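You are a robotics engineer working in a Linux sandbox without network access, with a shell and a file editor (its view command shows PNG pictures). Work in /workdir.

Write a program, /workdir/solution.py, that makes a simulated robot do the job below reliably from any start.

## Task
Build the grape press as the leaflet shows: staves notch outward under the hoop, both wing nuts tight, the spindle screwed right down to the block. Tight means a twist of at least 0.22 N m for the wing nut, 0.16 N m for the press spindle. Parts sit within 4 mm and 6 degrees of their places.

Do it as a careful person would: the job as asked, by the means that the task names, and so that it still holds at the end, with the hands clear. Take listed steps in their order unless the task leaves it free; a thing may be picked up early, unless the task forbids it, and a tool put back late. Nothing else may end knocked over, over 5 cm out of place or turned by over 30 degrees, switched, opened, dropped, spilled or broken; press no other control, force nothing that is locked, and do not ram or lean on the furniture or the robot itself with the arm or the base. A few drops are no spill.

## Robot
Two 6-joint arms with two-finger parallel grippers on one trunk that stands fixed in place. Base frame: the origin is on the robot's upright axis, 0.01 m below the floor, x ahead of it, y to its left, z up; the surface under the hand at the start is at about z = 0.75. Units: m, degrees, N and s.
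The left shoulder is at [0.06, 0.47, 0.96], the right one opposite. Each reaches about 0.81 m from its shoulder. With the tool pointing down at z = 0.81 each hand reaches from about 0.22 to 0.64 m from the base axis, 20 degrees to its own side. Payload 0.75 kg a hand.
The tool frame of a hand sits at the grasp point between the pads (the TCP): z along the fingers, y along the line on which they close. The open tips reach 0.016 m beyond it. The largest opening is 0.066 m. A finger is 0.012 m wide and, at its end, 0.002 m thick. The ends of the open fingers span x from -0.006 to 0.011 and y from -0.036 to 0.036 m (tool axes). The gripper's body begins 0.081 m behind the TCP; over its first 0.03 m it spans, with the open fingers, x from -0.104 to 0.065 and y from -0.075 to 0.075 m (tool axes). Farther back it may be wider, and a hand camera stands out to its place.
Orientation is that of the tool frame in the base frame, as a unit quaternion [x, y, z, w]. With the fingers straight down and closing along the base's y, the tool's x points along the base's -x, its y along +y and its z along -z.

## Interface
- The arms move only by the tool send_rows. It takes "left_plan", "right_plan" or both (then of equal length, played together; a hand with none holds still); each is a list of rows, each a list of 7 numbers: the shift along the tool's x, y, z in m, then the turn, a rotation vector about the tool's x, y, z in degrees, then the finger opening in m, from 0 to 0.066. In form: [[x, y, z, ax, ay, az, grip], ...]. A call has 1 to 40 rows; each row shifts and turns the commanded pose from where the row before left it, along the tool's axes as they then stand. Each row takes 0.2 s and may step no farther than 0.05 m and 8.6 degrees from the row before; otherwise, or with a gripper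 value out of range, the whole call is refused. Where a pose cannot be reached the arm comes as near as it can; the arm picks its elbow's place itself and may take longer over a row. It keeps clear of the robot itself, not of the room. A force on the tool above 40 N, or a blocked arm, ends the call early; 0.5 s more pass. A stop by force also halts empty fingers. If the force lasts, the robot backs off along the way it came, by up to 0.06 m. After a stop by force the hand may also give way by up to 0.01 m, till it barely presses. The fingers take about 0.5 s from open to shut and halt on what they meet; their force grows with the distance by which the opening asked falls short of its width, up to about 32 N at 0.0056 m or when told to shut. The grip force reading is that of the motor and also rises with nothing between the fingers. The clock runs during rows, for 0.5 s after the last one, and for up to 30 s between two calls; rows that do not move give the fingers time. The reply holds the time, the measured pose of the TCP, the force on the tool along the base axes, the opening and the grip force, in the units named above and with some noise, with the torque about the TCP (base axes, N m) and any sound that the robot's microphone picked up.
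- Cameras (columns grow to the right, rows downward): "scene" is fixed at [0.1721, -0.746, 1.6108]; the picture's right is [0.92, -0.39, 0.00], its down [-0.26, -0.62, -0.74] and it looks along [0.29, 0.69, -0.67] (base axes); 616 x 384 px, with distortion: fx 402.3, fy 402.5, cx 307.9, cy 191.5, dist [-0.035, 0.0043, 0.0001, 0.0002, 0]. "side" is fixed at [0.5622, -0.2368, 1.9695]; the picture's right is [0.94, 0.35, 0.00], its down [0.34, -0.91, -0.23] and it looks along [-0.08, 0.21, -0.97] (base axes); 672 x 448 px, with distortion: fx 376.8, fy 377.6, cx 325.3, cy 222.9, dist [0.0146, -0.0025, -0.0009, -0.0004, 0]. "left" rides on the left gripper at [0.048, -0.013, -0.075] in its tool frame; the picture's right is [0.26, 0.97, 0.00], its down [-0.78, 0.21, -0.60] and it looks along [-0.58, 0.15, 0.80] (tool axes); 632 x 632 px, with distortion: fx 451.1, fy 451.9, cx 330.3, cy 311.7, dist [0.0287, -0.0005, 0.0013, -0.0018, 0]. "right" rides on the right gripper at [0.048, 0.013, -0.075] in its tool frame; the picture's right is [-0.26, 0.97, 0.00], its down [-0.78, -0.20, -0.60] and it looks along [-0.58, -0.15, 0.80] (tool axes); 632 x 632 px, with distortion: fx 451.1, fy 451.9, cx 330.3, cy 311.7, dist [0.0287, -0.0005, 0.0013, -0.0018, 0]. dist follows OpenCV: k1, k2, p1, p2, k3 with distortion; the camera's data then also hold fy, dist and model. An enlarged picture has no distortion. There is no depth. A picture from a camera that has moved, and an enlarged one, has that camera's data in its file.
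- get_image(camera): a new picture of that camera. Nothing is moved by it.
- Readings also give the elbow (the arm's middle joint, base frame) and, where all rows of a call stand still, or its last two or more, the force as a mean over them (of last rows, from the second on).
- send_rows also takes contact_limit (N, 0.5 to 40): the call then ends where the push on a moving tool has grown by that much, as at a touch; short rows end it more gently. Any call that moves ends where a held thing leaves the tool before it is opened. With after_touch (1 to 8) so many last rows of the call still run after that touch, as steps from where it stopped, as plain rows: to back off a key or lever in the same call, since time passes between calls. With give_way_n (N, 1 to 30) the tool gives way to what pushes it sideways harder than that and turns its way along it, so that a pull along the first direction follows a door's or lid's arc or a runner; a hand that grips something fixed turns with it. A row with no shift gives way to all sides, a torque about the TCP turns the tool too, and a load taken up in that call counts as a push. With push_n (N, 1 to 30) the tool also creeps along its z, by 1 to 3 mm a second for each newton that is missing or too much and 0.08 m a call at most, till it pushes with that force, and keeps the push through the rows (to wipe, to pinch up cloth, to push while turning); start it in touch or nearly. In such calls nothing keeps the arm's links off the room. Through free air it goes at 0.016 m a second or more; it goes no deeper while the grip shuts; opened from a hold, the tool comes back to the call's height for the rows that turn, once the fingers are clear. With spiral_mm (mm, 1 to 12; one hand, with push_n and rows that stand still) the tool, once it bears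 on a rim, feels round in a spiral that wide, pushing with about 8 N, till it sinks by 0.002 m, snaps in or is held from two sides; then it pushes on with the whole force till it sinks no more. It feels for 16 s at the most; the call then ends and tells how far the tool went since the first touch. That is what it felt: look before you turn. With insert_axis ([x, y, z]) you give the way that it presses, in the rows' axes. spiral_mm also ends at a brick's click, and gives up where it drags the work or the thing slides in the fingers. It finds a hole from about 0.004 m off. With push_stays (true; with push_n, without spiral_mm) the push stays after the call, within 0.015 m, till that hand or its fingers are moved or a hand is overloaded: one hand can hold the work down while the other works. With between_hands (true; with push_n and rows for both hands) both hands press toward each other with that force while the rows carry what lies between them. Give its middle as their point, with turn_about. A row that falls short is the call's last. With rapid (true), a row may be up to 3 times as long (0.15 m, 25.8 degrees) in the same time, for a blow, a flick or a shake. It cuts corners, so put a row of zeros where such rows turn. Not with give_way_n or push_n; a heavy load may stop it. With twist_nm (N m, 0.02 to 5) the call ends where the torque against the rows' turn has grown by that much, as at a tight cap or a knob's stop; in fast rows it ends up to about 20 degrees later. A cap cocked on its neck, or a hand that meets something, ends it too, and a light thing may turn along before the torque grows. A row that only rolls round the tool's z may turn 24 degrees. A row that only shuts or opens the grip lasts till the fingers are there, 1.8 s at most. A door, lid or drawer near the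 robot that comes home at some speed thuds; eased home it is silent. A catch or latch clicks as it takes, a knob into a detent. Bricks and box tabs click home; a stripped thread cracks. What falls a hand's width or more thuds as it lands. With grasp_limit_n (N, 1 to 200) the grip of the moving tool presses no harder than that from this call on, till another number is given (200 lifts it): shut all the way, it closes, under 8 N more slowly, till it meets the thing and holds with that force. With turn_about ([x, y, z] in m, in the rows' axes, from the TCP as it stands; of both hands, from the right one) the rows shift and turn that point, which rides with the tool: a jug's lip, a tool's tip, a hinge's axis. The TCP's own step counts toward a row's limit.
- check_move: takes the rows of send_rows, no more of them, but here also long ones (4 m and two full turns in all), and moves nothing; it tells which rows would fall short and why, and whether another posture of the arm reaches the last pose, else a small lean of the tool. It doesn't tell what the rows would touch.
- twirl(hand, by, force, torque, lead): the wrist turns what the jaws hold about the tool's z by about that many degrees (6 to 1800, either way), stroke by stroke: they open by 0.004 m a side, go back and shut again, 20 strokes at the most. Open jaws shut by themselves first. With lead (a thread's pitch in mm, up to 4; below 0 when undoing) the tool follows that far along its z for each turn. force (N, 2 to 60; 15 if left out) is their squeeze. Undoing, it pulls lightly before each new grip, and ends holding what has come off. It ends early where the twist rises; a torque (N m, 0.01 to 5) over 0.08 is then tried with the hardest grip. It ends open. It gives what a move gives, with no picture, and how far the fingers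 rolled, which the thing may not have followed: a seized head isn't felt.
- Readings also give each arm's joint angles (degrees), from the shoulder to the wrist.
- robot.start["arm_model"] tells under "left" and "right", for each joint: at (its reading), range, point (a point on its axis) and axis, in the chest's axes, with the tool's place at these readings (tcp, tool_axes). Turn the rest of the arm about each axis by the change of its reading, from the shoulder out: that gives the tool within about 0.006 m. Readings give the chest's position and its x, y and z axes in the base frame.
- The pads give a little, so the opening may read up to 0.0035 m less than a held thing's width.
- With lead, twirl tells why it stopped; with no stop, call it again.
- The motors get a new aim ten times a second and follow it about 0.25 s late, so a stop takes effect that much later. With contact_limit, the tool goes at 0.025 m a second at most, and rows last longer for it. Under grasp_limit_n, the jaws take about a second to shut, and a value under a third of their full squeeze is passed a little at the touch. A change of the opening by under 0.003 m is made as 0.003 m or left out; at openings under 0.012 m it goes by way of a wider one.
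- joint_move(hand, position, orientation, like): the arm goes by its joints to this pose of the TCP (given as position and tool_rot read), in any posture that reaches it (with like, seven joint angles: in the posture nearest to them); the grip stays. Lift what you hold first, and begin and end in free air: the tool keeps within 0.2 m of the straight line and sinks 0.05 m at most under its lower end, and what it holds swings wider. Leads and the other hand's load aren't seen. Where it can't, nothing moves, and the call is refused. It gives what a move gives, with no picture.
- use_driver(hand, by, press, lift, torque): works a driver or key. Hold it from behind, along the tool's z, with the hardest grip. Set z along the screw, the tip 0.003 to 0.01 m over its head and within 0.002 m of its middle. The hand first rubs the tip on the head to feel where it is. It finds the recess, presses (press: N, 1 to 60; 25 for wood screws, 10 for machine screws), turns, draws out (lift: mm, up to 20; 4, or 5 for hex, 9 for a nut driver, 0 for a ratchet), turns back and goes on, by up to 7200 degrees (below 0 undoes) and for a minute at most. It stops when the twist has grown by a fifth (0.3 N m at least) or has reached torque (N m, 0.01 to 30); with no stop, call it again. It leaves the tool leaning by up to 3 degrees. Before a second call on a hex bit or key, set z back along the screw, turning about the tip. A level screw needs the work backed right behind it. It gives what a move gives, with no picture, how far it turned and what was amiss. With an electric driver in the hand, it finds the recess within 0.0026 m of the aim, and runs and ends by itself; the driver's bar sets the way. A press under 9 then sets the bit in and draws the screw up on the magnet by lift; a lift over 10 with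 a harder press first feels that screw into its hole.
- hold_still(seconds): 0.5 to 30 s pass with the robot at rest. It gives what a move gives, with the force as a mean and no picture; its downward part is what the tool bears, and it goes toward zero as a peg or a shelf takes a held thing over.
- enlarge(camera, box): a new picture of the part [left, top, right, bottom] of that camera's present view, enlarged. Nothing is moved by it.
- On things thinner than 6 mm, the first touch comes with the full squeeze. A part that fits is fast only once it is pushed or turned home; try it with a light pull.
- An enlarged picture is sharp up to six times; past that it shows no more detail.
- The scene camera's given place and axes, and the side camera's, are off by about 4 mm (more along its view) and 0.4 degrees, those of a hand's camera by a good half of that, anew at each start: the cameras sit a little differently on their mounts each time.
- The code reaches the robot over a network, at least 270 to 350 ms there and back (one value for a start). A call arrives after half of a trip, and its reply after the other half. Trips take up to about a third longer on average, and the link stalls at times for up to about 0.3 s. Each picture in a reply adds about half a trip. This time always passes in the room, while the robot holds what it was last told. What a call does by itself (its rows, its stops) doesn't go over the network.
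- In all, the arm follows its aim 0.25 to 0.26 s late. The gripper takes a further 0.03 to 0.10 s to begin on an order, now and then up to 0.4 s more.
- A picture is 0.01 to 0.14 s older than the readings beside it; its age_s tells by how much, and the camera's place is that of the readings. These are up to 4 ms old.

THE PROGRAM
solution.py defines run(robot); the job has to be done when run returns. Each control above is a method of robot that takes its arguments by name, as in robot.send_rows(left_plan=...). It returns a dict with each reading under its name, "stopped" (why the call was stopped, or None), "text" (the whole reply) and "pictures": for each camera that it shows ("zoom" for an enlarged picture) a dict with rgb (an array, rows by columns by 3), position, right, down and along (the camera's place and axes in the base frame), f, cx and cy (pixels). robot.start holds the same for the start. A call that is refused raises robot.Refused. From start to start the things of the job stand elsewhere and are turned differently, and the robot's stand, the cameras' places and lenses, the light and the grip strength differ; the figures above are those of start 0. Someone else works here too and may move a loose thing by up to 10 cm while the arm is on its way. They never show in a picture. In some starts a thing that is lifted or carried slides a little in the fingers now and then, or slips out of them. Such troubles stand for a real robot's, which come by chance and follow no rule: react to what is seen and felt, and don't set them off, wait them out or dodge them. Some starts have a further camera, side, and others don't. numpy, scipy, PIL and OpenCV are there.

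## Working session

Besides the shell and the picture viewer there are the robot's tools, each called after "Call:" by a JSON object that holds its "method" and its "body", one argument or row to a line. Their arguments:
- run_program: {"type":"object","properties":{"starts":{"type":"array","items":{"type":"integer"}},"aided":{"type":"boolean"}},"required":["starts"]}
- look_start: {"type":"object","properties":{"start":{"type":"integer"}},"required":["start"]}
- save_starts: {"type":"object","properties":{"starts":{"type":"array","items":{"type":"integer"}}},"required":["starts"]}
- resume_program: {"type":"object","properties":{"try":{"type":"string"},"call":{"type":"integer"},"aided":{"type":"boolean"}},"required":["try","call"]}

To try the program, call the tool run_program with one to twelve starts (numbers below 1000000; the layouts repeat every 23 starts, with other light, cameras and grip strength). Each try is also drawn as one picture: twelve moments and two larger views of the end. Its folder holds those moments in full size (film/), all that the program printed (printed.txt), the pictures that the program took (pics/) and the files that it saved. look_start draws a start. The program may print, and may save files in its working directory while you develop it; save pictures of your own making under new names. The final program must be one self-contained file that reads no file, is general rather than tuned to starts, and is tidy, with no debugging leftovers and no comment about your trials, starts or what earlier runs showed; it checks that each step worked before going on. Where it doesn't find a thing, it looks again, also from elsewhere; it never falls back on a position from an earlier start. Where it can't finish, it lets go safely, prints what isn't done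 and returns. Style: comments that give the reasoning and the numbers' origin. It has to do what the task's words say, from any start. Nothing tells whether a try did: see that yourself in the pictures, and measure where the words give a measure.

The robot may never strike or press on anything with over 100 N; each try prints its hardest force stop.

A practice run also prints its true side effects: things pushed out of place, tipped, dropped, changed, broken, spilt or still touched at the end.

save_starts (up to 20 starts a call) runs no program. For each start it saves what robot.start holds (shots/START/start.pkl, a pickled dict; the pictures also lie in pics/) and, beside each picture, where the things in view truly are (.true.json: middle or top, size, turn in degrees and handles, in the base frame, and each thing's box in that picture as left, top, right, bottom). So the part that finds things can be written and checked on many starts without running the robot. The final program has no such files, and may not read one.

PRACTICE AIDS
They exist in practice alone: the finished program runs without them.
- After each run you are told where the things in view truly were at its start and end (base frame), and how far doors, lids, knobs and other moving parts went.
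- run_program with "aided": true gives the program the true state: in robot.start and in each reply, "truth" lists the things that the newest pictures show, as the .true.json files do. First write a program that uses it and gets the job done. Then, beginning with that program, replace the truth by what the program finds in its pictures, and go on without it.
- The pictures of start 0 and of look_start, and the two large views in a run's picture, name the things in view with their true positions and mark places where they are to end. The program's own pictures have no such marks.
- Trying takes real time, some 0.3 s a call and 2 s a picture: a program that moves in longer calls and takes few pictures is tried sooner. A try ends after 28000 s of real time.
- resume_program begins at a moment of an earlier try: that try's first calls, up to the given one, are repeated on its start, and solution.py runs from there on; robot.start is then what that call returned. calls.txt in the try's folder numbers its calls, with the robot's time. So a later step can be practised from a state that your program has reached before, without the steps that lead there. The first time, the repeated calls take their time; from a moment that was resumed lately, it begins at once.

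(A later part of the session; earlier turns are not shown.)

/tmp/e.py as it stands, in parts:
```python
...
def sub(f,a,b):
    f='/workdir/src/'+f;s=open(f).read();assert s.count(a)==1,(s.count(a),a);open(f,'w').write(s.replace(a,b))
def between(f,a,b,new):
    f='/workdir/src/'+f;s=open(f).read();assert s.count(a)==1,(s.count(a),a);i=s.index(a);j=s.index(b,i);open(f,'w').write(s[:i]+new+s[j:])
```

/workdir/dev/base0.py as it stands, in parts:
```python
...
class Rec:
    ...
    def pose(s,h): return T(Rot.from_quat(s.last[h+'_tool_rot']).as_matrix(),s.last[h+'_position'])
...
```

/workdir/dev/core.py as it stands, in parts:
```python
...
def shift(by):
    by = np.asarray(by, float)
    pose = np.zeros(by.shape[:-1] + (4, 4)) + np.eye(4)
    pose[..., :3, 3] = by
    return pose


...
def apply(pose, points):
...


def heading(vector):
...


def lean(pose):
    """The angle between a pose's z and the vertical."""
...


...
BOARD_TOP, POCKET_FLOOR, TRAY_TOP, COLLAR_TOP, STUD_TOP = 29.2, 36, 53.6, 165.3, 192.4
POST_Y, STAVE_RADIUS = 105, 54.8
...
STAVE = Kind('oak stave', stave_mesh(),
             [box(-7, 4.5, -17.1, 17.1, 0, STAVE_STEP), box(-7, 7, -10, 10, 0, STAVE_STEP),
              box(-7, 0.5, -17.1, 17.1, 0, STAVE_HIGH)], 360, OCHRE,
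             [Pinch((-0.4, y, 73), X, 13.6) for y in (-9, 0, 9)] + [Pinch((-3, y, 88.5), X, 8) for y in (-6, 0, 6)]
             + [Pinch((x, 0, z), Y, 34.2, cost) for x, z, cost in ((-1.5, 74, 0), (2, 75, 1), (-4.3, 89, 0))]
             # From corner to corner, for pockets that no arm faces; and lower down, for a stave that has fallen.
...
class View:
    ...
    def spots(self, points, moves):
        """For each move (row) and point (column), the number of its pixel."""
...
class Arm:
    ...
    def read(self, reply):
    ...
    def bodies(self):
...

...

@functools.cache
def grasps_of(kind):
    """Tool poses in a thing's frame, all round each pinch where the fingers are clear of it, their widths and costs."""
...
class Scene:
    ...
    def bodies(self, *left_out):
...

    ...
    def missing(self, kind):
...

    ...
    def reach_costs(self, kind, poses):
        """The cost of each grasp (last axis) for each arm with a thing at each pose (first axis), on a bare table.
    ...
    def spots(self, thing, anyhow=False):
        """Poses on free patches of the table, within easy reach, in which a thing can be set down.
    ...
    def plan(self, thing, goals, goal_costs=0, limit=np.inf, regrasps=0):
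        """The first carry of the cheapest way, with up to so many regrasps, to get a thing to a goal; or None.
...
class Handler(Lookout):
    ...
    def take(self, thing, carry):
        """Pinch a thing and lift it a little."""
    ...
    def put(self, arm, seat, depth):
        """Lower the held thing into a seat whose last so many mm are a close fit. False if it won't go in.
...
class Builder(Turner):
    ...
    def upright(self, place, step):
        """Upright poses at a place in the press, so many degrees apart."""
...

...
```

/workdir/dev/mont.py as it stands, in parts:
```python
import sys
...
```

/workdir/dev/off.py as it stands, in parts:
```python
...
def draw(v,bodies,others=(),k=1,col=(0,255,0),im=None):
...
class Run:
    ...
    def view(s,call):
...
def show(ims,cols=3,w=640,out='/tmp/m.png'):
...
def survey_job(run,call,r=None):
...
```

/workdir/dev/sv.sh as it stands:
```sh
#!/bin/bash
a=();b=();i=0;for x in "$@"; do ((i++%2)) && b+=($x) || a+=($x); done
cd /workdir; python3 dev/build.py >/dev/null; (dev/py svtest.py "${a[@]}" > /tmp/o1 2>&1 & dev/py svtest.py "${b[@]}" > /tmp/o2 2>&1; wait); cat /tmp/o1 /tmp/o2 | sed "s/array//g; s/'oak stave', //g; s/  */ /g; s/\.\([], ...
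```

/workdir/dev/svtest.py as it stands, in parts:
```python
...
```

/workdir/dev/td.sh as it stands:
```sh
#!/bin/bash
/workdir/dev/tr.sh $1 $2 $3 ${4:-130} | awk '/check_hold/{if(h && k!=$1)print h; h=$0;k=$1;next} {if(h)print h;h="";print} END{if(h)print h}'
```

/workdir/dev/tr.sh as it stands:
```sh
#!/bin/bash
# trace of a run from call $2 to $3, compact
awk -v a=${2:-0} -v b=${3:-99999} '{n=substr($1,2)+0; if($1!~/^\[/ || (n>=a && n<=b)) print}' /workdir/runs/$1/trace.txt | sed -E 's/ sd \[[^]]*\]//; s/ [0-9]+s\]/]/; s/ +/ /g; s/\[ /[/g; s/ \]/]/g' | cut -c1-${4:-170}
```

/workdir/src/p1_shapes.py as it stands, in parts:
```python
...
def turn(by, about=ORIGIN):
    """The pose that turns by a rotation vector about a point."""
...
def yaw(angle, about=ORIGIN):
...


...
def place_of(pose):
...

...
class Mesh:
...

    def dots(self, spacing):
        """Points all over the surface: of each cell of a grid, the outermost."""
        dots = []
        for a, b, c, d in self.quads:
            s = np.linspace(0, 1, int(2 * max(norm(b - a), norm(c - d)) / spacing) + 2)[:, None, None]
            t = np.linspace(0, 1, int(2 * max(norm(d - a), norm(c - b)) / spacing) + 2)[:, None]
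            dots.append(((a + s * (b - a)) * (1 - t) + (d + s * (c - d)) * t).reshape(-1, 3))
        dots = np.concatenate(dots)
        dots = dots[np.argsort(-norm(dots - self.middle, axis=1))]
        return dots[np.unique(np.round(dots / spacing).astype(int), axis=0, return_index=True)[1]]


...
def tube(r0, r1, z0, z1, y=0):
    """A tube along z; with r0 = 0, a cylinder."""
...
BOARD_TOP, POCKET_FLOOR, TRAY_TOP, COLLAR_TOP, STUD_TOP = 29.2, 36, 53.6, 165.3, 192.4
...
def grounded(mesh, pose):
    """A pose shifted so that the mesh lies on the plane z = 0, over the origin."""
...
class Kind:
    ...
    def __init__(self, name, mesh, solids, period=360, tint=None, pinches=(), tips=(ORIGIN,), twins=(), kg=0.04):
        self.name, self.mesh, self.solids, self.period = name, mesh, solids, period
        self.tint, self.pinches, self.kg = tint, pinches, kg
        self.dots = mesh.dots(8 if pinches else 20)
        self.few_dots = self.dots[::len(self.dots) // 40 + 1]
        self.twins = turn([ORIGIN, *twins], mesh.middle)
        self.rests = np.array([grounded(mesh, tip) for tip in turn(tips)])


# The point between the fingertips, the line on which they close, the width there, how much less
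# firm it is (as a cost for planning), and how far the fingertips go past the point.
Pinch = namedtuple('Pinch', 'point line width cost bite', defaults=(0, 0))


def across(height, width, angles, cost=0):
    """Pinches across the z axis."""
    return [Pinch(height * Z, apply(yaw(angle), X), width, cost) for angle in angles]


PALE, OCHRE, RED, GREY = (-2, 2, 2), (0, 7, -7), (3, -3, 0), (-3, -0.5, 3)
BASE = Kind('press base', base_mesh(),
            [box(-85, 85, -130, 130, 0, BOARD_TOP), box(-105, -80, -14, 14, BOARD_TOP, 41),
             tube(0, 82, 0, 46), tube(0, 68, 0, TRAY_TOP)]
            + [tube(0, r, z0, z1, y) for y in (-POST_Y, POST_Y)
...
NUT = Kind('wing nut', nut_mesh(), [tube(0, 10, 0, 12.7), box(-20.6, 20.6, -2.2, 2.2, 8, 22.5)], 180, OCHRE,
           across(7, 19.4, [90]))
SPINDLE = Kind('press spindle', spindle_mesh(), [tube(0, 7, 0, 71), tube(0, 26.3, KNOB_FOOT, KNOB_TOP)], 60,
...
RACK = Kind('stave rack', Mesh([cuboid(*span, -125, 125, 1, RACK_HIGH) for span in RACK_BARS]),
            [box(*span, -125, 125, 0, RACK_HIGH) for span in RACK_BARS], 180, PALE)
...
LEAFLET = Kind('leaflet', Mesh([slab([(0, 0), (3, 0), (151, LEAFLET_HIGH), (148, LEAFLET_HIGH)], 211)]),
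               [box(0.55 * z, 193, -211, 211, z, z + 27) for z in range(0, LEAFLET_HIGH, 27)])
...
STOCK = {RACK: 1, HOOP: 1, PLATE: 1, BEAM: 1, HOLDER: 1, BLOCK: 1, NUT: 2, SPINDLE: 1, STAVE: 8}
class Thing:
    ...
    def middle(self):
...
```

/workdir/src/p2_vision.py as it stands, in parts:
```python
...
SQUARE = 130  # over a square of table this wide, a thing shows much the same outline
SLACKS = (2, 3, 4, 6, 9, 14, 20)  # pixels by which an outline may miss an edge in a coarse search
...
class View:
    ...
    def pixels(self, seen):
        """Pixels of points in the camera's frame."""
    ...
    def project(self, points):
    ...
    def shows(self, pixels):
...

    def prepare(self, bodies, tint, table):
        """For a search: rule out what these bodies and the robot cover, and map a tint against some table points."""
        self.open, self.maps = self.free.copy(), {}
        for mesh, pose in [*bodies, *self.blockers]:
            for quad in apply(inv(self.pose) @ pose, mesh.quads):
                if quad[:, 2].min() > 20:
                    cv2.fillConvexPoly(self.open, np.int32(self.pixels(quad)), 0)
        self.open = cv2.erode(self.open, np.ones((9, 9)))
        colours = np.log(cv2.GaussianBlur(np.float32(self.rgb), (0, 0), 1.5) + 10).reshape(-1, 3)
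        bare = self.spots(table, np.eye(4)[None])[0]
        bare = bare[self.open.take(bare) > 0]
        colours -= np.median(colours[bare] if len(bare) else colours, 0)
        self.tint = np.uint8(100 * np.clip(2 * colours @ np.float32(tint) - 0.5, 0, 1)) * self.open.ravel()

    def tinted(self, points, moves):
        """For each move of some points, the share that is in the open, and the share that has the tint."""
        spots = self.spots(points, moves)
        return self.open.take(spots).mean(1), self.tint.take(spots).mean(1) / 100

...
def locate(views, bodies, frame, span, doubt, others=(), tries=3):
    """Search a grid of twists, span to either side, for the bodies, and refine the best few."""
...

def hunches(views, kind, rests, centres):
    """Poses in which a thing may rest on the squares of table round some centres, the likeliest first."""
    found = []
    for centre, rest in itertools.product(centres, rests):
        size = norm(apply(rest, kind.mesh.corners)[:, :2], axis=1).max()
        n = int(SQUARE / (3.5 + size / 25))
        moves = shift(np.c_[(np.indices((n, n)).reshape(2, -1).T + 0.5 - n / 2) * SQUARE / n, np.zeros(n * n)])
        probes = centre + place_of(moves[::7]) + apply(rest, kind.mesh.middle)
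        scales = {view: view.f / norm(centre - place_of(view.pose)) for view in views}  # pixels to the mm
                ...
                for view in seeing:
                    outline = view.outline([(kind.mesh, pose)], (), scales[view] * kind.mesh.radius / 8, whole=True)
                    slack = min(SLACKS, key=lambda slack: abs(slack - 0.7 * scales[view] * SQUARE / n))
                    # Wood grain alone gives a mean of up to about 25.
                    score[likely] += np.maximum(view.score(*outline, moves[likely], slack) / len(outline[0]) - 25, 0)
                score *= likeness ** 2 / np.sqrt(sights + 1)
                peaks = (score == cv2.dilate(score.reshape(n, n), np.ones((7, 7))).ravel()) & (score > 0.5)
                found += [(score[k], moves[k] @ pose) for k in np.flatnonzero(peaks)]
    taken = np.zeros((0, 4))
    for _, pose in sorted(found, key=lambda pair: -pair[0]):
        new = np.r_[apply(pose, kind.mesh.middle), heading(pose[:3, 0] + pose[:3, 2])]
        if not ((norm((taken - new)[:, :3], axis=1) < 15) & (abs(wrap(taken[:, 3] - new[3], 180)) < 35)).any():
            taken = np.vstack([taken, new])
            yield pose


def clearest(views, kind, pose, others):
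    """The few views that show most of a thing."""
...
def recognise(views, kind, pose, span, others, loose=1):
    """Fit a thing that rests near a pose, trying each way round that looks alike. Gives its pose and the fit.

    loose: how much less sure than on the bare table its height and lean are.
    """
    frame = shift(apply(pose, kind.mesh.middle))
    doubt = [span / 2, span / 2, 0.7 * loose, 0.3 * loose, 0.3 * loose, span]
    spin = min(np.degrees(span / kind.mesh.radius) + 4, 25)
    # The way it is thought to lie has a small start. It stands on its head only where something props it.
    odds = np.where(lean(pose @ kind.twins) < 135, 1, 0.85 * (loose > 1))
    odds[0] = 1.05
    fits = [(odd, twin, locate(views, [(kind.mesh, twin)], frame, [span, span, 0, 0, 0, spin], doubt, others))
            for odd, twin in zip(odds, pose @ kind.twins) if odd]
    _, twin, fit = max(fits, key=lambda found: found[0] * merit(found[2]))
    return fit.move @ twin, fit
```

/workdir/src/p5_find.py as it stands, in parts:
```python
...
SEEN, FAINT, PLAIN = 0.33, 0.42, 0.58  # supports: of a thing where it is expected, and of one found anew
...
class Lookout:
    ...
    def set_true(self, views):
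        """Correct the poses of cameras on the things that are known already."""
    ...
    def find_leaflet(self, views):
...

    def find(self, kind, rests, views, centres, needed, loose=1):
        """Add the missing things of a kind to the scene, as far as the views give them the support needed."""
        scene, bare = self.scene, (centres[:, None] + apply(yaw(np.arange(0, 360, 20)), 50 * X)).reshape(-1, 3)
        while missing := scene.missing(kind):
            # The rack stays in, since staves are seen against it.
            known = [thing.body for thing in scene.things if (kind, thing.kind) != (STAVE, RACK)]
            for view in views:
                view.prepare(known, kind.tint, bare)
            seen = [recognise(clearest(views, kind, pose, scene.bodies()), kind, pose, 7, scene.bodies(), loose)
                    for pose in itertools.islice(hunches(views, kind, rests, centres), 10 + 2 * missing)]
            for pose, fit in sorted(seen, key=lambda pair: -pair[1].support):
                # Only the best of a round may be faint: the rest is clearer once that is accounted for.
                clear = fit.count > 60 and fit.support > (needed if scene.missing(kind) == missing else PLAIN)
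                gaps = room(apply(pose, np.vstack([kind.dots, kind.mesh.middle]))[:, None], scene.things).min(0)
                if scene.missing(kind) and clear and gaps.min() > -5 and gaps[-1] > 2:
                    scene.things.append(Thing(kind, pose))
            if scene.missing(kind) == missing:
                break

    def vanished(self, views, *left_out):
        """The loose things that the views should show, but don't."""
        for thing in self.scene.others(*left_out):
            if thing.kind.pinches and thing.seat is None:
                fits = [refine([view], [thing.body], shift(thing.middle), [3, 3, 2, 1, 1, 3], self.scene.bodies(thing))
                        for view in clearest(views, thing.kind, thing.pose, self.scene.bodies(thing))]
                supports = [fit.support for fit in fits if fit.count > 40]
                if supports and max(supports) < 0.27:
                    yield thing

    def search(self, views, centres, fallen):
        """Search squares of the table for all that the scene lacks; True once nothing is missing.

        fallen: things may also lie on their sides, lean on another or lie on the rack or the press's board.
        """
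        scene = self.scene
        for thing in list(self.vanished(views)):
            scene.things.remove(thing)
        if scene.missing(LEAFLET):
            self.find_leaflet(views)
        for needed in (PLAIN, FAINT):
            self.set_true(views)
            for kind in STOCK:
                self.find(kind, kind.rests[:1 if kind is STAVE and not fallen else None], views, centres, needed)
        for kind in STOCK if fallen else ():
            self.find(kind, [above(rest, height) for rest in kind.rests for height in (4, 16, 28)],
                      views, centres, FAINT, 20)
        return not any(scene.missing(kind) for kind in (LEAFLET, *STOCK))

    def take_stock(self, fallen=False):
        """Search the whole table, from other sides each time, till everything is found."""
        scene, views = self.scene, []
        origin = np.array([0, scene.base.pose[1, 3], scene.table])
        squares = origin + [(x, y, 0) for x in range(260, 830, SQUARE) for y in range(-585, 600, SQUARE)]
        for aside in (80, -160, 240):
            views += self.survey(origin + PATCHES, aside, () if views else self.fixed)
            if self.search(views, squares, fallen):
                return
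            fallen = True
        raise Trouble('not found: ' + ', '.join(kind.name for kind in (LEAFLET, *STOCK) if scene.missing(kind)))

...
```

```bash
cd /workdir; grep -E "PUT|LEFT" runs/041_start15/trace.txt | cut -c1-100; dev/td.sh 041_start15 544 553 | cut -c1-150; cat > /tmp/a.py <<'E'
from off import *
j,V,truth,pts=survey_job('041_start15',481);S=j.scene;B=inv(S.base.pose);print(S.base.pose[:3,3],heading(S.base.pose[:3,0]))
pockets=j.upright(POCKET_FLOOR*Z,45)@shift(STAVE_RADIUS*X)
for t in S.things:
    if t.kind is STAVE:
        c=t.seat is None and S.plan(t,S.spots(t))
        print(apply(B,t.middle),lean(t.pose).round(),t.seat is not None,c and (round(c.cost,1),c.arm.name,lean(c.target)))
print(S.reach_costs(STAVE,pockets).min(2).T)
E
dev/py /tmp/a.py
```

```text
[116 230s] PUT pressing plate [  0.    0.   53.6   0.  -60. ] gap 22.8
[138 262s] LEFT [  1.1   1.9  53.7   0.1 -61.2]
[154 279s] PUT pressing plate [  0.    0.   53.6   0.  -60. ] gap 22.4
[175 303s] LEFT [ -0.6   0.1  53.7   0.1 -60.5]
[239 466s] PUT oak stave [ 38.7 -38.7  36.    0.  -45. ] gap 34.3
[292 534s] LEFT [ 39.4 -38.9  35.6   0.1 -44.8]
[307 566s] PUT oak stave [ 0.  54.8 36.   0.  90. ] gap 11.9
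[361 670s] PUT oak stave [38.7 38.7 36.   0.  45. ] gap 33.7
[391 709s] LEFT [38.6 38.8 36.   0.1 44.8]
[409 744s] PUT oak stave [ 0.  54.8 36.   0.  90. ] gap 12.2
[521 1004s] PUT oak stave [54.8  0.  36.   0.  -0. ] gap 33.7
[547 1040s] LEFT [58.8  0.5 36.2  2.5  1.8]
[547] LEFT [58.8 0.5 36.2 2.5 1.8]
[551] inspected oak stave [55.2 -0.7 37.1 2.4 5.9]
[551] GAVE UP no hand can bring the oak stave to its place
[553] GAVE UP no hand can bring the oak stave to its place
[553] GAVE UP no hand can bring the oak stave to its place
[553] GAVE UP no hand can bring the oak stave to its place
[553] GAVE UP no hand can bring the oak stave to its place
[553] END real 1422 cpu 320
[559.44 -31.46 747.22] -1.577305825002387
[38.64 38.87 84.02] 0.0 True False
[ 39.34 -38.87  83.59] 0.0 True False
[ 25.53 443.45  48.01] 0.0 False (np.float64(0.4), 'left', np.float64(0.0))
[-199.37   70.47   17.73] 90.0 False (np.float64(0.3), 'left', np.float64(89.99999999999999))
[-128.19  262.14    6.44] 90.0 False (np.float64(0.3), 'left', np.float64(89.99999999999999))
[-84.59 165.42   6.91] 90.0 False (np.float64(0.4), 'left', np.float64(89.99999999999999))
[[6.32 1.47 0.41 0.05 0.26 1.02 8.53 9.73]
 [0.97 1.42 0.75 0.05 0.   0.   0.   0.05]]
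```

```bash
cd /workdir; rm -f /tmp/m.png; dev/td.sh 041_start15 536 547 | cut -c1-170; cat > /tmp/a.py <<'E'
from off import *
r=Run('041_start15');j,V,truth,pts=survey_job('041_start15',481,r);S=j.scene;B=inv(S.base.pose)
pockets=j.upright(POCKET_FLOOR*Z,45)@shift(STAVE_RADIUS*X)
for n,k,q,i in r.L:
    if i in(546,547):
        print([(apply(B,np.array(t['centre'])*1000),t['yaw'],t['tilt'],t['foot_top_z']) for t in q['truth'] if 'stave'==t['name'][-5:] and t['centre'][2]>.8])
ims=[]
for c in (545,546,547):
    v=r.view(c);ims.append(draw(v,[(STAVE.mesh,pockets[0])],S.bodies()))
show(ims,3,600)
E
dev/py /tmp/a.py
```

```text
[536] settle 0.6 1 [-0.4 0.1 0.5 0. 0.1 -0.] q [50.7 56.5 53.5 -77.6 50.2 99.2]
[537] lower [-0.1 -0.6 -6.1 -0.1 0. -0.1]
[538] lower [0.4 -0.7 0.2 -0.6 -0.2 0.]
[541] check_hold sup 0.76 n 187 [0.1 -0. 0. -1.4 1. -0.]
[541] misfit [0.4 0.1 0.4 0.4]
[541] put True 20
[543] grip 39.2 gap 38.9
[547] LEFT [58.8 0.5 36.2 2.5 1.8]
[(array([53.7 , -4.06, 80.78]), -1.0, 0, [0.781, 0.876]), (array([36.6 , 35.48, 80.78]), 43.0, 0, [0.781, 0.876]), (array([ 36.75, -42.54,  80.78]), -47.0, 0, [0.781, 0.876])]
[(array([53.7 , -4.06, 80.78]), -1.0, 0, [0.781, 0.876]), (array([36.6 , 35.48, 80.78]), 43.0, 0, [0.781, 0.876]), (array([ 36.75, -42.54,  80.78]), -47.0, 0, [0.781, 0.876])]
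```

View /tmp/m.png

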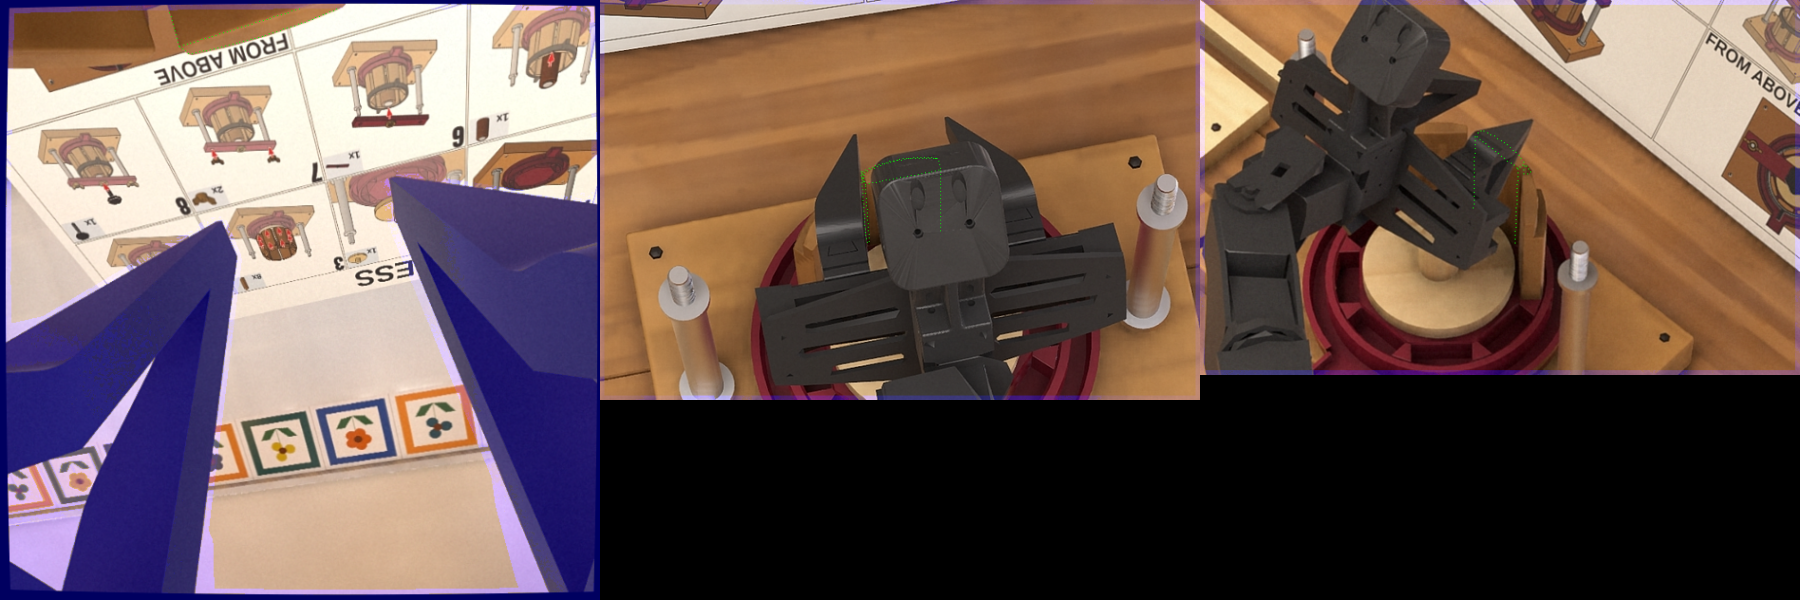

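```bash
cd /workdir; cp -r src /tmp/src_c9; cat /tmp/e.py; cat > /tmp/ed.py <<'E'
exec(open('/tmp/e.py').read())
# --- shapes
sub('p1_shapes.py',"""    def dots(self, spacing):""","""    @functools.cache
    def dots(self, spacing):""")
sub('p1_shapes.py',"""        self.rests = np.array([grounded(mesh, tip) for tip in turn(tips)])
""","""        self.rests = np.array([grounded(mesh, tip) for tip in turn(tips)])

    @functools.cached_property
    def slants(self):
        \"\"\"The further ways it can lie where something props it, so many that its corners are 10 mm apart in them.\"\"\"
        tips = (turn(np.outer(np.arange(0, 110, 2), Y))[:, None] @ yaw(np.arange(0, 360, 3))).reshape(-1, 4, 4)
        alike = (self.twins[:, None] @ yaw(np.arange(0, 360, self.period or 3))).reshape(-1, 4, 4)
        chosen, sizes = list(self.rests), self.mesh.half ** 2
        for pose in chosen:
            ups, others = tips[:, None, 2, :3], (pose @ alike)[:, 2, :3]
            apart = ((ups - others) ** 2).sum(2) * sizes.sum() - np.cross(ups, others) ** 2 @ sizes
            tips = tips[apart.min(1) > 10 ** 2]
            if pose is chosen[-1] and len(tips):
                chosen.append(grounded(self.mesh, tips[0]))
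        return chosen[len(self.rests):]
""")
sub('p1_shapes.py',"""             tube(0, 82, 0, 46), tube(0, 68, 0, TRAY_TOP)]""","""             tube(0, 82, 0, POCKET_FLOOR), tube(0, 48, 0, TRAY_TOP), tube(62, 68, 0, TRAY_TOP), tube(77, 82, 0, 46)]""")
sub('p1_shapes.py',"""           across(7, 19.4, [90]))""","""           across(7, 19.4, [90]) + across(16, 41.2, [0], 12))""")
# --- vision
between('p2_vision.py',"    def prepare(self","    def tinted(",'''    def rule_out_edges(self, bodies):
        """For a search by edges alone: leave out those of these bodies."""
        self.open, self.maps = self.free.copy(), {}
        self.open.put(self.spots(self.outline(bodies, (), 3)[0], np.eye(4)[None]), 0)
        self.open = cv2.erode(self.open, np.ones((7, 7)))
        self.tint = 100 * self.open

    def rule_out_faces(self, bodies, tint, table):
        """For a search: leave out what these bodies and the robot cover, and map a tint against some table points."""
        self.open, self.maps = self.free.copy(), {}
        for mesh, pose in [*bodies, *self.blockers]:
            for quad in apply(inv(self.pose) @ pose, mesh.quads):
                if quad[:, 2].min() > 20:
                    cv2.fillConvexPoly(self.open, np.int32(self.pixels(quad)), 0)
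        self.open = cv2.erode(self.open, np.ones((9, 9)))
        colours = np.log(cv2.GaussianBlur(np.float32(self.rgb), (0, 0), 1.5) + 10).reshape(-1, 3)
        bare = self.spots(table, np.eye(4)[None])[0]
        bare = bare[self.open.take(bare) > 0]
        colours -= np.median(colours[bare] if len(bare) else colours, 0)
        self.tint = np.uint8(100 * np.clip(2 * colours @ np.float32(tint) - 0.5, 0, 1)) * self.open.ravel()

''')
between('p2_vision.py',"def hunches(","    taken = np.zeros((0, 4))",'''class Relief:
    """The heights of the table and of the bodies on it, on a grid of 4 mm."""

    def __init__(self, table, bodies):
        self.tops = np.full((300, 400), table, np.float32)
        for mesh, pose in bodies:
            dots = apply(pose, mesh.dots(3))
            np.maximum.at(self.tops.ravel(), self.cells(dots) % self.tops.size, dots[:, 2])
        self.near = cv2.dilate(self.tops, np.ones((3, 3)))

    @staticmethod
    def cells(points):
        return np.int32(points[..., 0] / 4) * 400 + np.int32(points[..., 1] / 4 + 200)

    def drop(self, kind, pose, moves):
        """Raise level moves of a thing till it lies on top. Also tells where it is then borne on all sides."""
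        dots = np.float32(apply(pose, kind.dots))
        cells = self.cells(dots + np.float32(place_of(moves))[:, None])
        rises = (self.tops.take(cells, mode='wrap') - dots[:, 2]).max(1)
        touching = self.near.take(cells, mode='wrap') - dots[:, 2] > rises[:, None] - 8
        sides = (dots - dots.mean(0)) @ apply(yaw(np.arange(0, 360, 30)), X).T > -2
        return shift(np.outer(rises, Z)) @ moves, (np.float32(touching) @ sides).all(1)


def hunches(views, kind, rests, centres, relief):
    """Poses in which a thing may lie on the squares of table round some centres, the likeliest first.

    relief: what it may lie on; None for the bare table.
    """
    found = []
    for centre, rest in itertools.product(centres, rests):
        size = norm(apply(rest, kind.mesh.corners)[:, :2], axis=1).max()
        n = int(SQUARE / (3.5 + size / 25))
        grid = shift(np.c_[(np.indices((n, n)).reshape(2, -1).T + 0.5 - n / 2) * SQUARE / n, np.zeros(n * n)])
        probes = centre + place_of(grid[::7]) + apply(rest, kind.mesh.middle)
        scales = {view: view.f / norm(centre - place_of(view.pose)) for view in views}  # pixels to the mm
        seeing = [view for view in views if scales[view] > 0.5 and view.shows(view.project(probes)).any()]
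        period = kind.period if lean(rest) < 1 else 360
        for angle in np.linspace(0, period, int(np.radians(period) * size * n / SQUARE / 1.6) + 1, endpoint=False):
            pose = shift(centre) @ yaw(angle) @ rest
            moves, borne = relief.drop(kind, pose, grid) if relief else (grid, np.ones(n * n, bool))
            if not borne.any():
                continue
            sights, tinted = shares = np.zeros((2, n * n))
            for view in seeing:
                shares[:, borne] += view.tinted(apply(pose, kind.few_dots), moves[borne])
            likeness = tinted / (sights + 0.5)
            likely = np.flatnonzero(likeness > 0.25)
            if len(likely):
                score = np.zeros(n * n)
                for view in seeing:
                    outline = view.outline([(kind.mesh, pose)], (), scales[view] * kind.mesh.radius / 8, whole=True)
                    slack = min(SLACKS, key=lambda slack: abs(slack - 0.7 * scales[view] * SQUARE / n))
                    # Wood grain alone gives a mean of up to about 25.
                    score[likely] += np.maximum(view.score(*outline, moves[likely], slack) / len(outline[0]) - 25, 0)
                score *= likeness ** 2 / np.sqrt(sights + 1)
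                peaks = (score == cv2.dilate(score.reshape(n, n), np.ones((7, 7))).ravel()) & (score > 0.5)
                found += [(score[k], moves[k] @ pose) for k in np.flatnonzero(peaks)]
''')
sub('p2_vision.py',"""frame, [span, span, 0, 0, 0, spin], doubt, others))""","""frame, [span, span, *[0.3 * (loose - 1)] * 3, spin], doubt, others))""")
# --- find
between('p5_find.py',"    def find(self, kind","            for pose, fit in sorted(seen",'''    def find(self, kind, rests, views, centres, needed, relief=None):
        """Add the missing things of a kind to the scene, as far as the views give them the support needed.

        relief: what a fallen thing may lie on. Its tint is no help then: lit from above, a stave's is the table's.
        """
        scene, bare = self.scene, (centres[:, None] + apply(yaw(np.arange(0, 360, 20)), 50 * X)).reshape(-1, 3)
        while missing := scene.missing(kind):
            # The rack stays in, since staves are seen against it.
            known = [thing.body for thing in scene.things if (kind, thing.kind) != (STAVE, RACK)]
            for view in views:
                if relief:
                    view.rule_out_edges(scene.bodies())
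                else:
                    view.rule_out_faces(known, kind.tint, bare)
            seen = [recognise(clearest(views, kind, pose, scene.bodies()), kind, pose, 7, scene.bodies(), 20 if relief else 1)
                    for pose in itertools.islice(hunches(views, kind, rests, centres, relief), 10 + 2 * missing)]
''')
between('p5_find.py',"    def vanished(","    def take_stock(",'''    def vanished(self, views, *left_out):
        """The loose things that the views should show, but don't."""
        for thing in self.scene.others(*left_out):
            if thing.kind.pinches and thing.seat is None:
                others, support = self.scene.bodies(thing), 1
                for view in clearest(views, thing.kind, thing.pose, others)[::-1]:
                    # Far from the press, a camera may misplace it by up to 8 mm.
                    fit = locate([view], [thing.body], shift(thing.middle), [8, 8, 0, 0, 0, 0], [5, 5, 3, 1, 1, 3], others, 1)
                    if fit.count > 40 and (support := fit.support) > 0.3:
                        break
                if support <= 0.3:
                    yield thing

    def search(self, views, centres, fallen):
        """Search squares of the table for all that the scene lacks; True once nothing is missing.

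        fallen: things may also lie on their sides, on other things or propped against them.
        """
        scene = self.scene
        for thing in list(self.vanished(views)):
            scene.things.remove(thing)
            centres = np.vstack([centres, [*thing.middle[:2], scene.table]])
        if scene.missing(LEAFLET):
            self.find_leaflet(views)
        for needed in (PLAIN, FAINT):
            self.set_true(views)
            for kind in STOCK:
                self.find(kind, kind.rests[:1 if kind is STAVE else None], views, centres, needed)
            for kind in filter(scene.missing, STOCK if fallen else ()):
                for rests in kind.rests, kind.slants:
                    self.find(kind, rests, views, centres, needed, Relief(scene.table, scene.bodies()))
        return not any(scene.missing(kind) for kind in (LEAFLET, *STOCK))

''')
E
python3 /tmp/ed.py; cat >> dev/svtest.py <<'E'
E
sed -i 's/^R={}/R={}\nif os.environ.get("V"):\n    _r=core.recognise\n    def rec(v,k,p,*a):\n        q,f=_r(v,k,p,*a)\n        if f.support>.35: print("      rec",a[-1],apply(B@p,k.mesh.middle).round(),lean(p).round(),"->",apply(B@q,k.mesh.middle).round(),lean(q).round(),round(f.support,2),f.count,round(room(apply(q,k.dots)[None],j.scene.things).min(),1),round(time.process_time()-t0))\n        return q,f\n    core.recognise=rec/' dev/svtest.py; V=1 dev/sv.sh 1:623 5:149 8:349 12:300 1:475
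```

```text
import sys;sys.path.insert(0,'/workdir/dev')
def sub(f,a,b):
    f='/workdir/src/'+f;s=open(f).read();assert s.count(a)==1,(s.count(a),a);open(f,'w').write(s.replace(a,b))
def between(f,a,b,new):
    f='/workdir/src/'+f;s=open(f).read();assert s.count(a)==1,(s.count(a),a);i=s.index(a);j=s.index(b,i);open(f,'w').write(s[:i]+new+s[j:])

 rec 20 [-239. 34. 7] 90.0 -> [-240. 33. 7] 89.0 0.81 503 25.0 16
 rec 20 [-231. 21. 17] 90.0 -> [-228. 22. 15] 92.0 0.4 470 25.0 17
 rec 20 [-226. 26. 17] 90.0 -> [-228. 21. 18] 89.0 0.44 477 25.0 17
 rec 20 [-191. -127. 17] 90.0 -> [-187. -130. 23] 88.0 0.47 477 25.0 18
 rec 20 [-191. -132. 17] 90.0 -> [-191. -133. 11] 92.0 0.52 463 25.0 18
 rec 20 [-181. 85. 17] 90.0 -> [-175. 82. 16] 88.0 0.36 531 25.0 19
 rec 20 [-181. 90. 17] 90.0 -> [-175. 86. 14] 87.0 0.35 556 25.0 19
 rec 20 [-191. -148. 17] 90.0 -> [-190. -143. 9] 91.0 0.43 453 25.0 20
 rec 20 [-201. -17. 7] 90.0 -> [-197. -16. -3] 90.0 0.49 477 25.0 21
 rec 20 [-188. 47. 17] 90.0 -> [-186. 49. 19] 96.0 0.43 535 25.0 22
 rec 20 [-183. 9. 17] 90.0 -> [-187. 9. 18] 87.0 0.39 553 25.0 22
 rec 20 [-191. -127. 17] 90.0 -> [-187. -130. 23] 88.0 0.47 477 25.0 37
 rec 20 [-191. -132. 17] 90.0 -> [-191. -133. 11] 92.0 0.52 463 25.0 37
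 rec 20 [-181. 85. 17] 90.0 -> [-175. 82. 16] 88.0 0.36 531 10.8 38
 rec 20 [-191. -148. 17] 90.0 -> [-190. -143. 9] 91.0 0.43 453 25.0 39
 rec 20 [-201. -17. 7] 90.0 -> [-197. -12. -3] 90.0 0.5 468 0.6 40
 rec 20 [-187. 79. 17] 90.0 -> [-187. 76. 16] 91.0 0.4 541 2.4 40
 rec 20 [-188. 47. 17] 90.0 -> [-186. 48. 19] 96.0 0.43 536 3.3 41
 rec 20 [-183. 14. 17] 90.0 -> [-188. 14. 20] 90.0 0.4 507 2.1 41
 rec 20 [-183. 9. 17] 90.0 -> [-187. 12. 18] 88.0 0.41 554 1.8 42
 rec 20 [-197. -131. 20] 84.0 -> [-197. -127. 14] 87.0 0.51 462 25.0 88
 rec 20 [-188. 56. 36] 64.0 -> [-188. 54. 40] 104.0 0.42 535 9.3 88
 rec 20 [-193. 101. 28] 78.0 -> [-194. 106. 20] 85.0 0.37 530 9.4 89
 rec 20 [-245. -133. 50] 26.0 -> [-247. -138. 60] 31.0 0.37 463 25.0 90
 rec 20 [-198. 147. 20] 84.0 -> [-192. 144. 25] 90.0 0.38 509 25.0 90
 rec 20 [-197. 11. 50] 22.0 -> [-196. 12. 56] 25.0 0.39 360 7.3 91
 rec 20 [-191. -127. 17] 90.0 -> [-188. -130. 16] 91.0 0.46 474 25.0 106
 rec 20 [-191. -132. 17] 90.0 -> [-191. -134. 11] 87.0 0.52 464 25.0 106
 rec 20 [-181. 85. 17] 90.0 -> [-175. 81. 18] 90.0 0.35 486 11.0 107
 rec 20 [-191. -148. 17] 90.0 -> [-188. -144. 21] 90.0 0.42 459 25.0 107
 rec 20 [-201. -23. 7] 90.0 -> [-197. -27. -3] 91.0 0.49 477 9.2 109
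 rec 20 [-183. 9. 17] 90.0 -> [-187. 12. 18] 87.0 0.41 552 1.9 109
 rec 20 [-196. -74. 7] 90.0 -> [-199. -69. -0] 90.0 0.5 482 25.0 110
 rec 20 [-188. 41. 17] 90.0 -> [-185. 37. 11] 85.0 0.41 508 3.7 110
1:623 True 110s gone [] true [[-238, 33, 10], 90, [ 6, -76, 95], 28] new [[-240, 33, 7], 89, [-191, -134, 11], 87]
 rec 20 [-190. 20. 17] 90.0 -> [-191. 19. 10] 93.0 0.55 547 25.0 14
 rec 20 [-190. 14. 17] 90.0 -> [-191. 11. 10] 93.0 0.54 544 25.0 15
 rec 20 [-189. 36. 17] 90.0 -> [-192. 40. 12] 91.0 0.46 504 25.0 15
 rec 20 [-193. -132. 17] 90.0 -> [-192. -128. 20] 90.0 0.54 460 25.0 16
 rec 20 [ 28. -180. 17] 90.0 -> [ 27. -183. 13] 83.0 0.41 426 3.9 16
 rec 20 [-190. -13. 17] 90.0 -> [-191. -8. 11] 93.0 0.51 564 25.0 17
 rec 20 [-192. -99. 17] 90.0 -> [-192. -105. 19] 91.0 0.51 474 25.0 17
 rec 20 [-187. -105. 17] 90.0 -> [-192. -112. 19] 91.0 0.52 469 25.0 17
 rec 20 [-193. -132. 17] 90.0 -> [-192. -134. 20] 93.0 0.56 414 25.0 18
 rec 20 [ 28. -185. 17] 90.0 -> [ 28. -187. 16] 88.0 0.39 460 9.8 18
 rec 20 [-193. -148. 17] 90.0 -> [-193. -146. 19] 82.0 0.58 429 25.0 19
 rec 20 [-199. -22. 7] 90.0 -> [-198. -19. 3] 96.0 0.5 467 25.0 19
8:349 True 19s gone [] true [[-72, 152, 24], 107] new [[-193, -146, 19], 82]
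 rec 20 [-182. -140. 17] 90.0 -> [-188. -145. 22] 90.0 0.6 414 25.0 13
 rec 20 [-187. -124. 17] 90.0 -> [-187. -129. 22] 100.0 0.56 432 25.0 14
 rec 20 [-188. -146. 17] 90.0 -> [-187. -140. 25] 86.0 0.63 417 25.0 14
 rec 20 [-183. -200. 17] 90.0 -> [-182. -199. 24] 92.0 0.71 354 25.0 14
 rec 20 [-182. -113. 17] 90.0 -> [-188. -110. 18] 96.0 0.53 443 25.0 15
 rec 20 [-183. -167. 17] 90.0 -> [-183. -171. 23] 89.0 0.65 355 25.0 15
 rec 20 [-183. -200. 17] 90.0 -> [-182. -199. 24] 92.0 0.71 354 25.0 15
 rec 20 [-179. 0. 17] 90.0 -> [-185. -0. 7] 91.0 0.41 401 25.0 16
 rec 20 [-192. -113. 7] 90.0 -> [-199. -112. -0] 90.0 0.6 385 25.0 16
 rec 20 [-168. -51. 7] 90.0 -> [-167. -53. 12] 87.0 0.35 446 25.0 17
 rec 20 [-180. -27. 17] 90.0 -> [-185. -26. 7] 91.0 0.42 444 25.0 17
 rec 20 [-194. -226. 7] 90.0 -> [-197. -224. 7] 85.0 0.49 310 25.0 18
1:475 True 18s gone [] true [[ 6, -76, 95], 28] new [[-182, -199, 24], 92]
 rec 1 [ 184. -387. 11] 0.0 -> [ 184. -387. 10] 0.0 0.63 1439 25.0 2
 rec 1 [ 178. -281. 11] 0.0 -> [ 173. -279. 12] 0.0 0.41 1529 25.0 2
5:149 True 4s gone [] true [[ 189, -386, 13], 0] new ['press beam', [ 184, -387, 10], 0]
 rec 20 [-180. -102. 17] 90.0 -> [-185. -100. 20] 90.0 0.4 394 25.0 15
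 rec 20 [-180. -112. 17] 90.0 -> [-183. -114. 15] 91.0 0.44 392 25.0 15
 rec 20 [-180. -118. 17] 90.0 -> [-182. -122. 13] 91.0 0.43 394 25.0 16
 rec 20 [-191. -96. 17] 90.0 -> [-191. -104. 11] 91.0 0.52 413 25.0 16
 rec 20 [ 33. -202. 17] 90.0 -> [ 30. -197. 17] 89.0 0.42 450 20.0 17
 rec 20 [-179. -145. 17] 90.0 -> [-183. -149. 14] 89.0 0.48 395 25.0 17
 rec 20 [ 32. -180. 17] 90.0 -> [ 30. -178. 16] 88.0 0.49 434 0.4 18
 rec 20 [-185. -150. 17] 90.0 -> [-191. -148. 10] 92.0 0.5 385 25.0 18
 rec 20 [ 33. -202. 17] 90.0 -> [ 30. -200. 15] 89.0 0.45 431 22.4 19
 rec 20 [ 39. -229. 7] 90.0 -> [ 42. -231. -0] 96.0 0.38 409 14.8 19
 rec 20 [-194. -102. 7] 90.0 -> [-198. -105. -2] 91.0 0.4 353 25.0 20
 rec 20 [-191. -37. 17] 90.0 -> [-190. -37. 9] 90.0 0.46 456 25.0 20
 rec 20 [-48. -72. 60] 62.0 -> [-51. -72. 55] 65.0 0.8 494 -0.5 91
 rec 20 [-200. -141. 20] 84.0 -> [-196. -142. 13] 91.0 0.4 421 25.0 92
 rec 20 [-200. -102. 20] 84.0 -> [-200. -100. 12] 89.0 0.48 359 25.0 93
 rec 20 [-177. -180. 20] 84.0 -> [-174. -177. 27] 100.0 0.4 467 11.7 93
 rec 20 [-172. -84. 20] 84.0 -> [-171. -80. 29] 90.0 0.53 467 25.0 94
 rec 20 [ 16. -178. 31] 72.0 -> [ 17. -180. 33] 105.0 0.47 448 0.0 94
 rec 20 [-201. -28. 20] 84.0 -> [-199. -25. 14] 88.0 0.4 417 25.0 95
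 rec 20 [-201. -51. 20] 84.0 -> [-203. -55. 20] 91.0 0.4 362 25.0 95
 rec 20 [ 10. -167. 42] 54.0 -> [ 13. -170. 43] 136.0 0.47 412 13.8 97
12:300 True 97s gone [] true [[-46, -69, 46], 66] new [[-51, -72, 55], 65]
```

```bash
cd /workdir; cat dev/findtest.py; ls runs/*/views.pkl; rm -f /tmp/m.png; cat > /tmp/a.py <<'E'
from off import *
j,V,truth,pts=survey_job('041_start1',475);S=j.scene;j.set_true(V)
for v in V: v.rule_out_edges(S.bodies())
c=apply(S.base.pose,[-183,-200,0])
p=next(hunches(V,STAVE,STAVE.rests,c[None],Relief(S.table,S.bodies())))
W=clearest(V,STAVE,p,S.bodies());q,f=recognise(W,STAVE,p,7,S.bodies(),20);print(f.support)
ims=[]
for v in W:
    p=apply(q,STAVE.mesh.middle);u=v.project(p);h=90*v.f/norm(p-place_of(v.pose));M=np.array([[150/h,0,150-u[0]*150/h],[0,150/h,150-u[1]*150/h]])
    ims+=[cv2.warpAffine(draw(v,[(STAVE.mesh,q)],S.bodies()),M,(300,300),flags=cv2.INTER_NEAREST)]
show(ims,6,300)
E
dev/py /tmp/a.py
```

```text
from off import *
_r=core.recognise;SUP={}
def rec(*a):
    p,f=_r(*a);SUP[p.tobytes()]=f.support;return p,f
core.recognise=rec
for s in sys.argv[2:]:
    V,r,T=survey_of(s if '_' in s else '025_start'+s);V=V[-int(sys.argv[1]):];t=time.time()
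    job=Lookout.__new__(Lookout);job.arms=list(r.arms.values());job.scene=Scene(job.arms,Thing(BASE,r.base));Q=[V];job.middle=r.base@shift(80*Z)
    def survey(*a):
        if not Q: raise Trouble('again')
        return Q.pop()
    job.survey=survey
    try: job.take_stock()
    except Trouble as e: print(e,[k.name for k in (LEAFLET,*STOCK) if job.scene.missing(k)])
    o=[]
    for th in job.scene.things[1:]:
        c=[x for x in T if x.kind is th.kind];sup=SUP.get(th.pose.tobytes(),0)
        if not c: o.append(f'{th.kind.name[-4:]}{100*sup:.0f}{untwist(inv(r.base)@th.pose)[[0,1,5]].astype(int)}');continue
        x=min(c,key=lambda x:norm(x.middle-th.middle));d=norm((x.middle-th.middle)[:2]);a=wrap(heading(th.pose[:3,0])-heading(x.pose[:3,0]),th.kind.period or 1)*(th.kind is not SPINDLE)
        o.append(f"{th.kind.name.split()[-1][:2]}{100*sup:.0f}"+(f'!({d:.0f},{a:.0f})' if d>22 or abs(a)>9 else ''))
    print(s,f'{time.time()-t:.0f}s',*o,flush=True)
runs/025_start11/views.pkl
runs/025_start18/views.pkl
runs/025_start2/views.pkl
runs/025_start20/views.pkl
runs/025_start3/views.pkl
runs/025_start5/views.pkl
0.6160736
```

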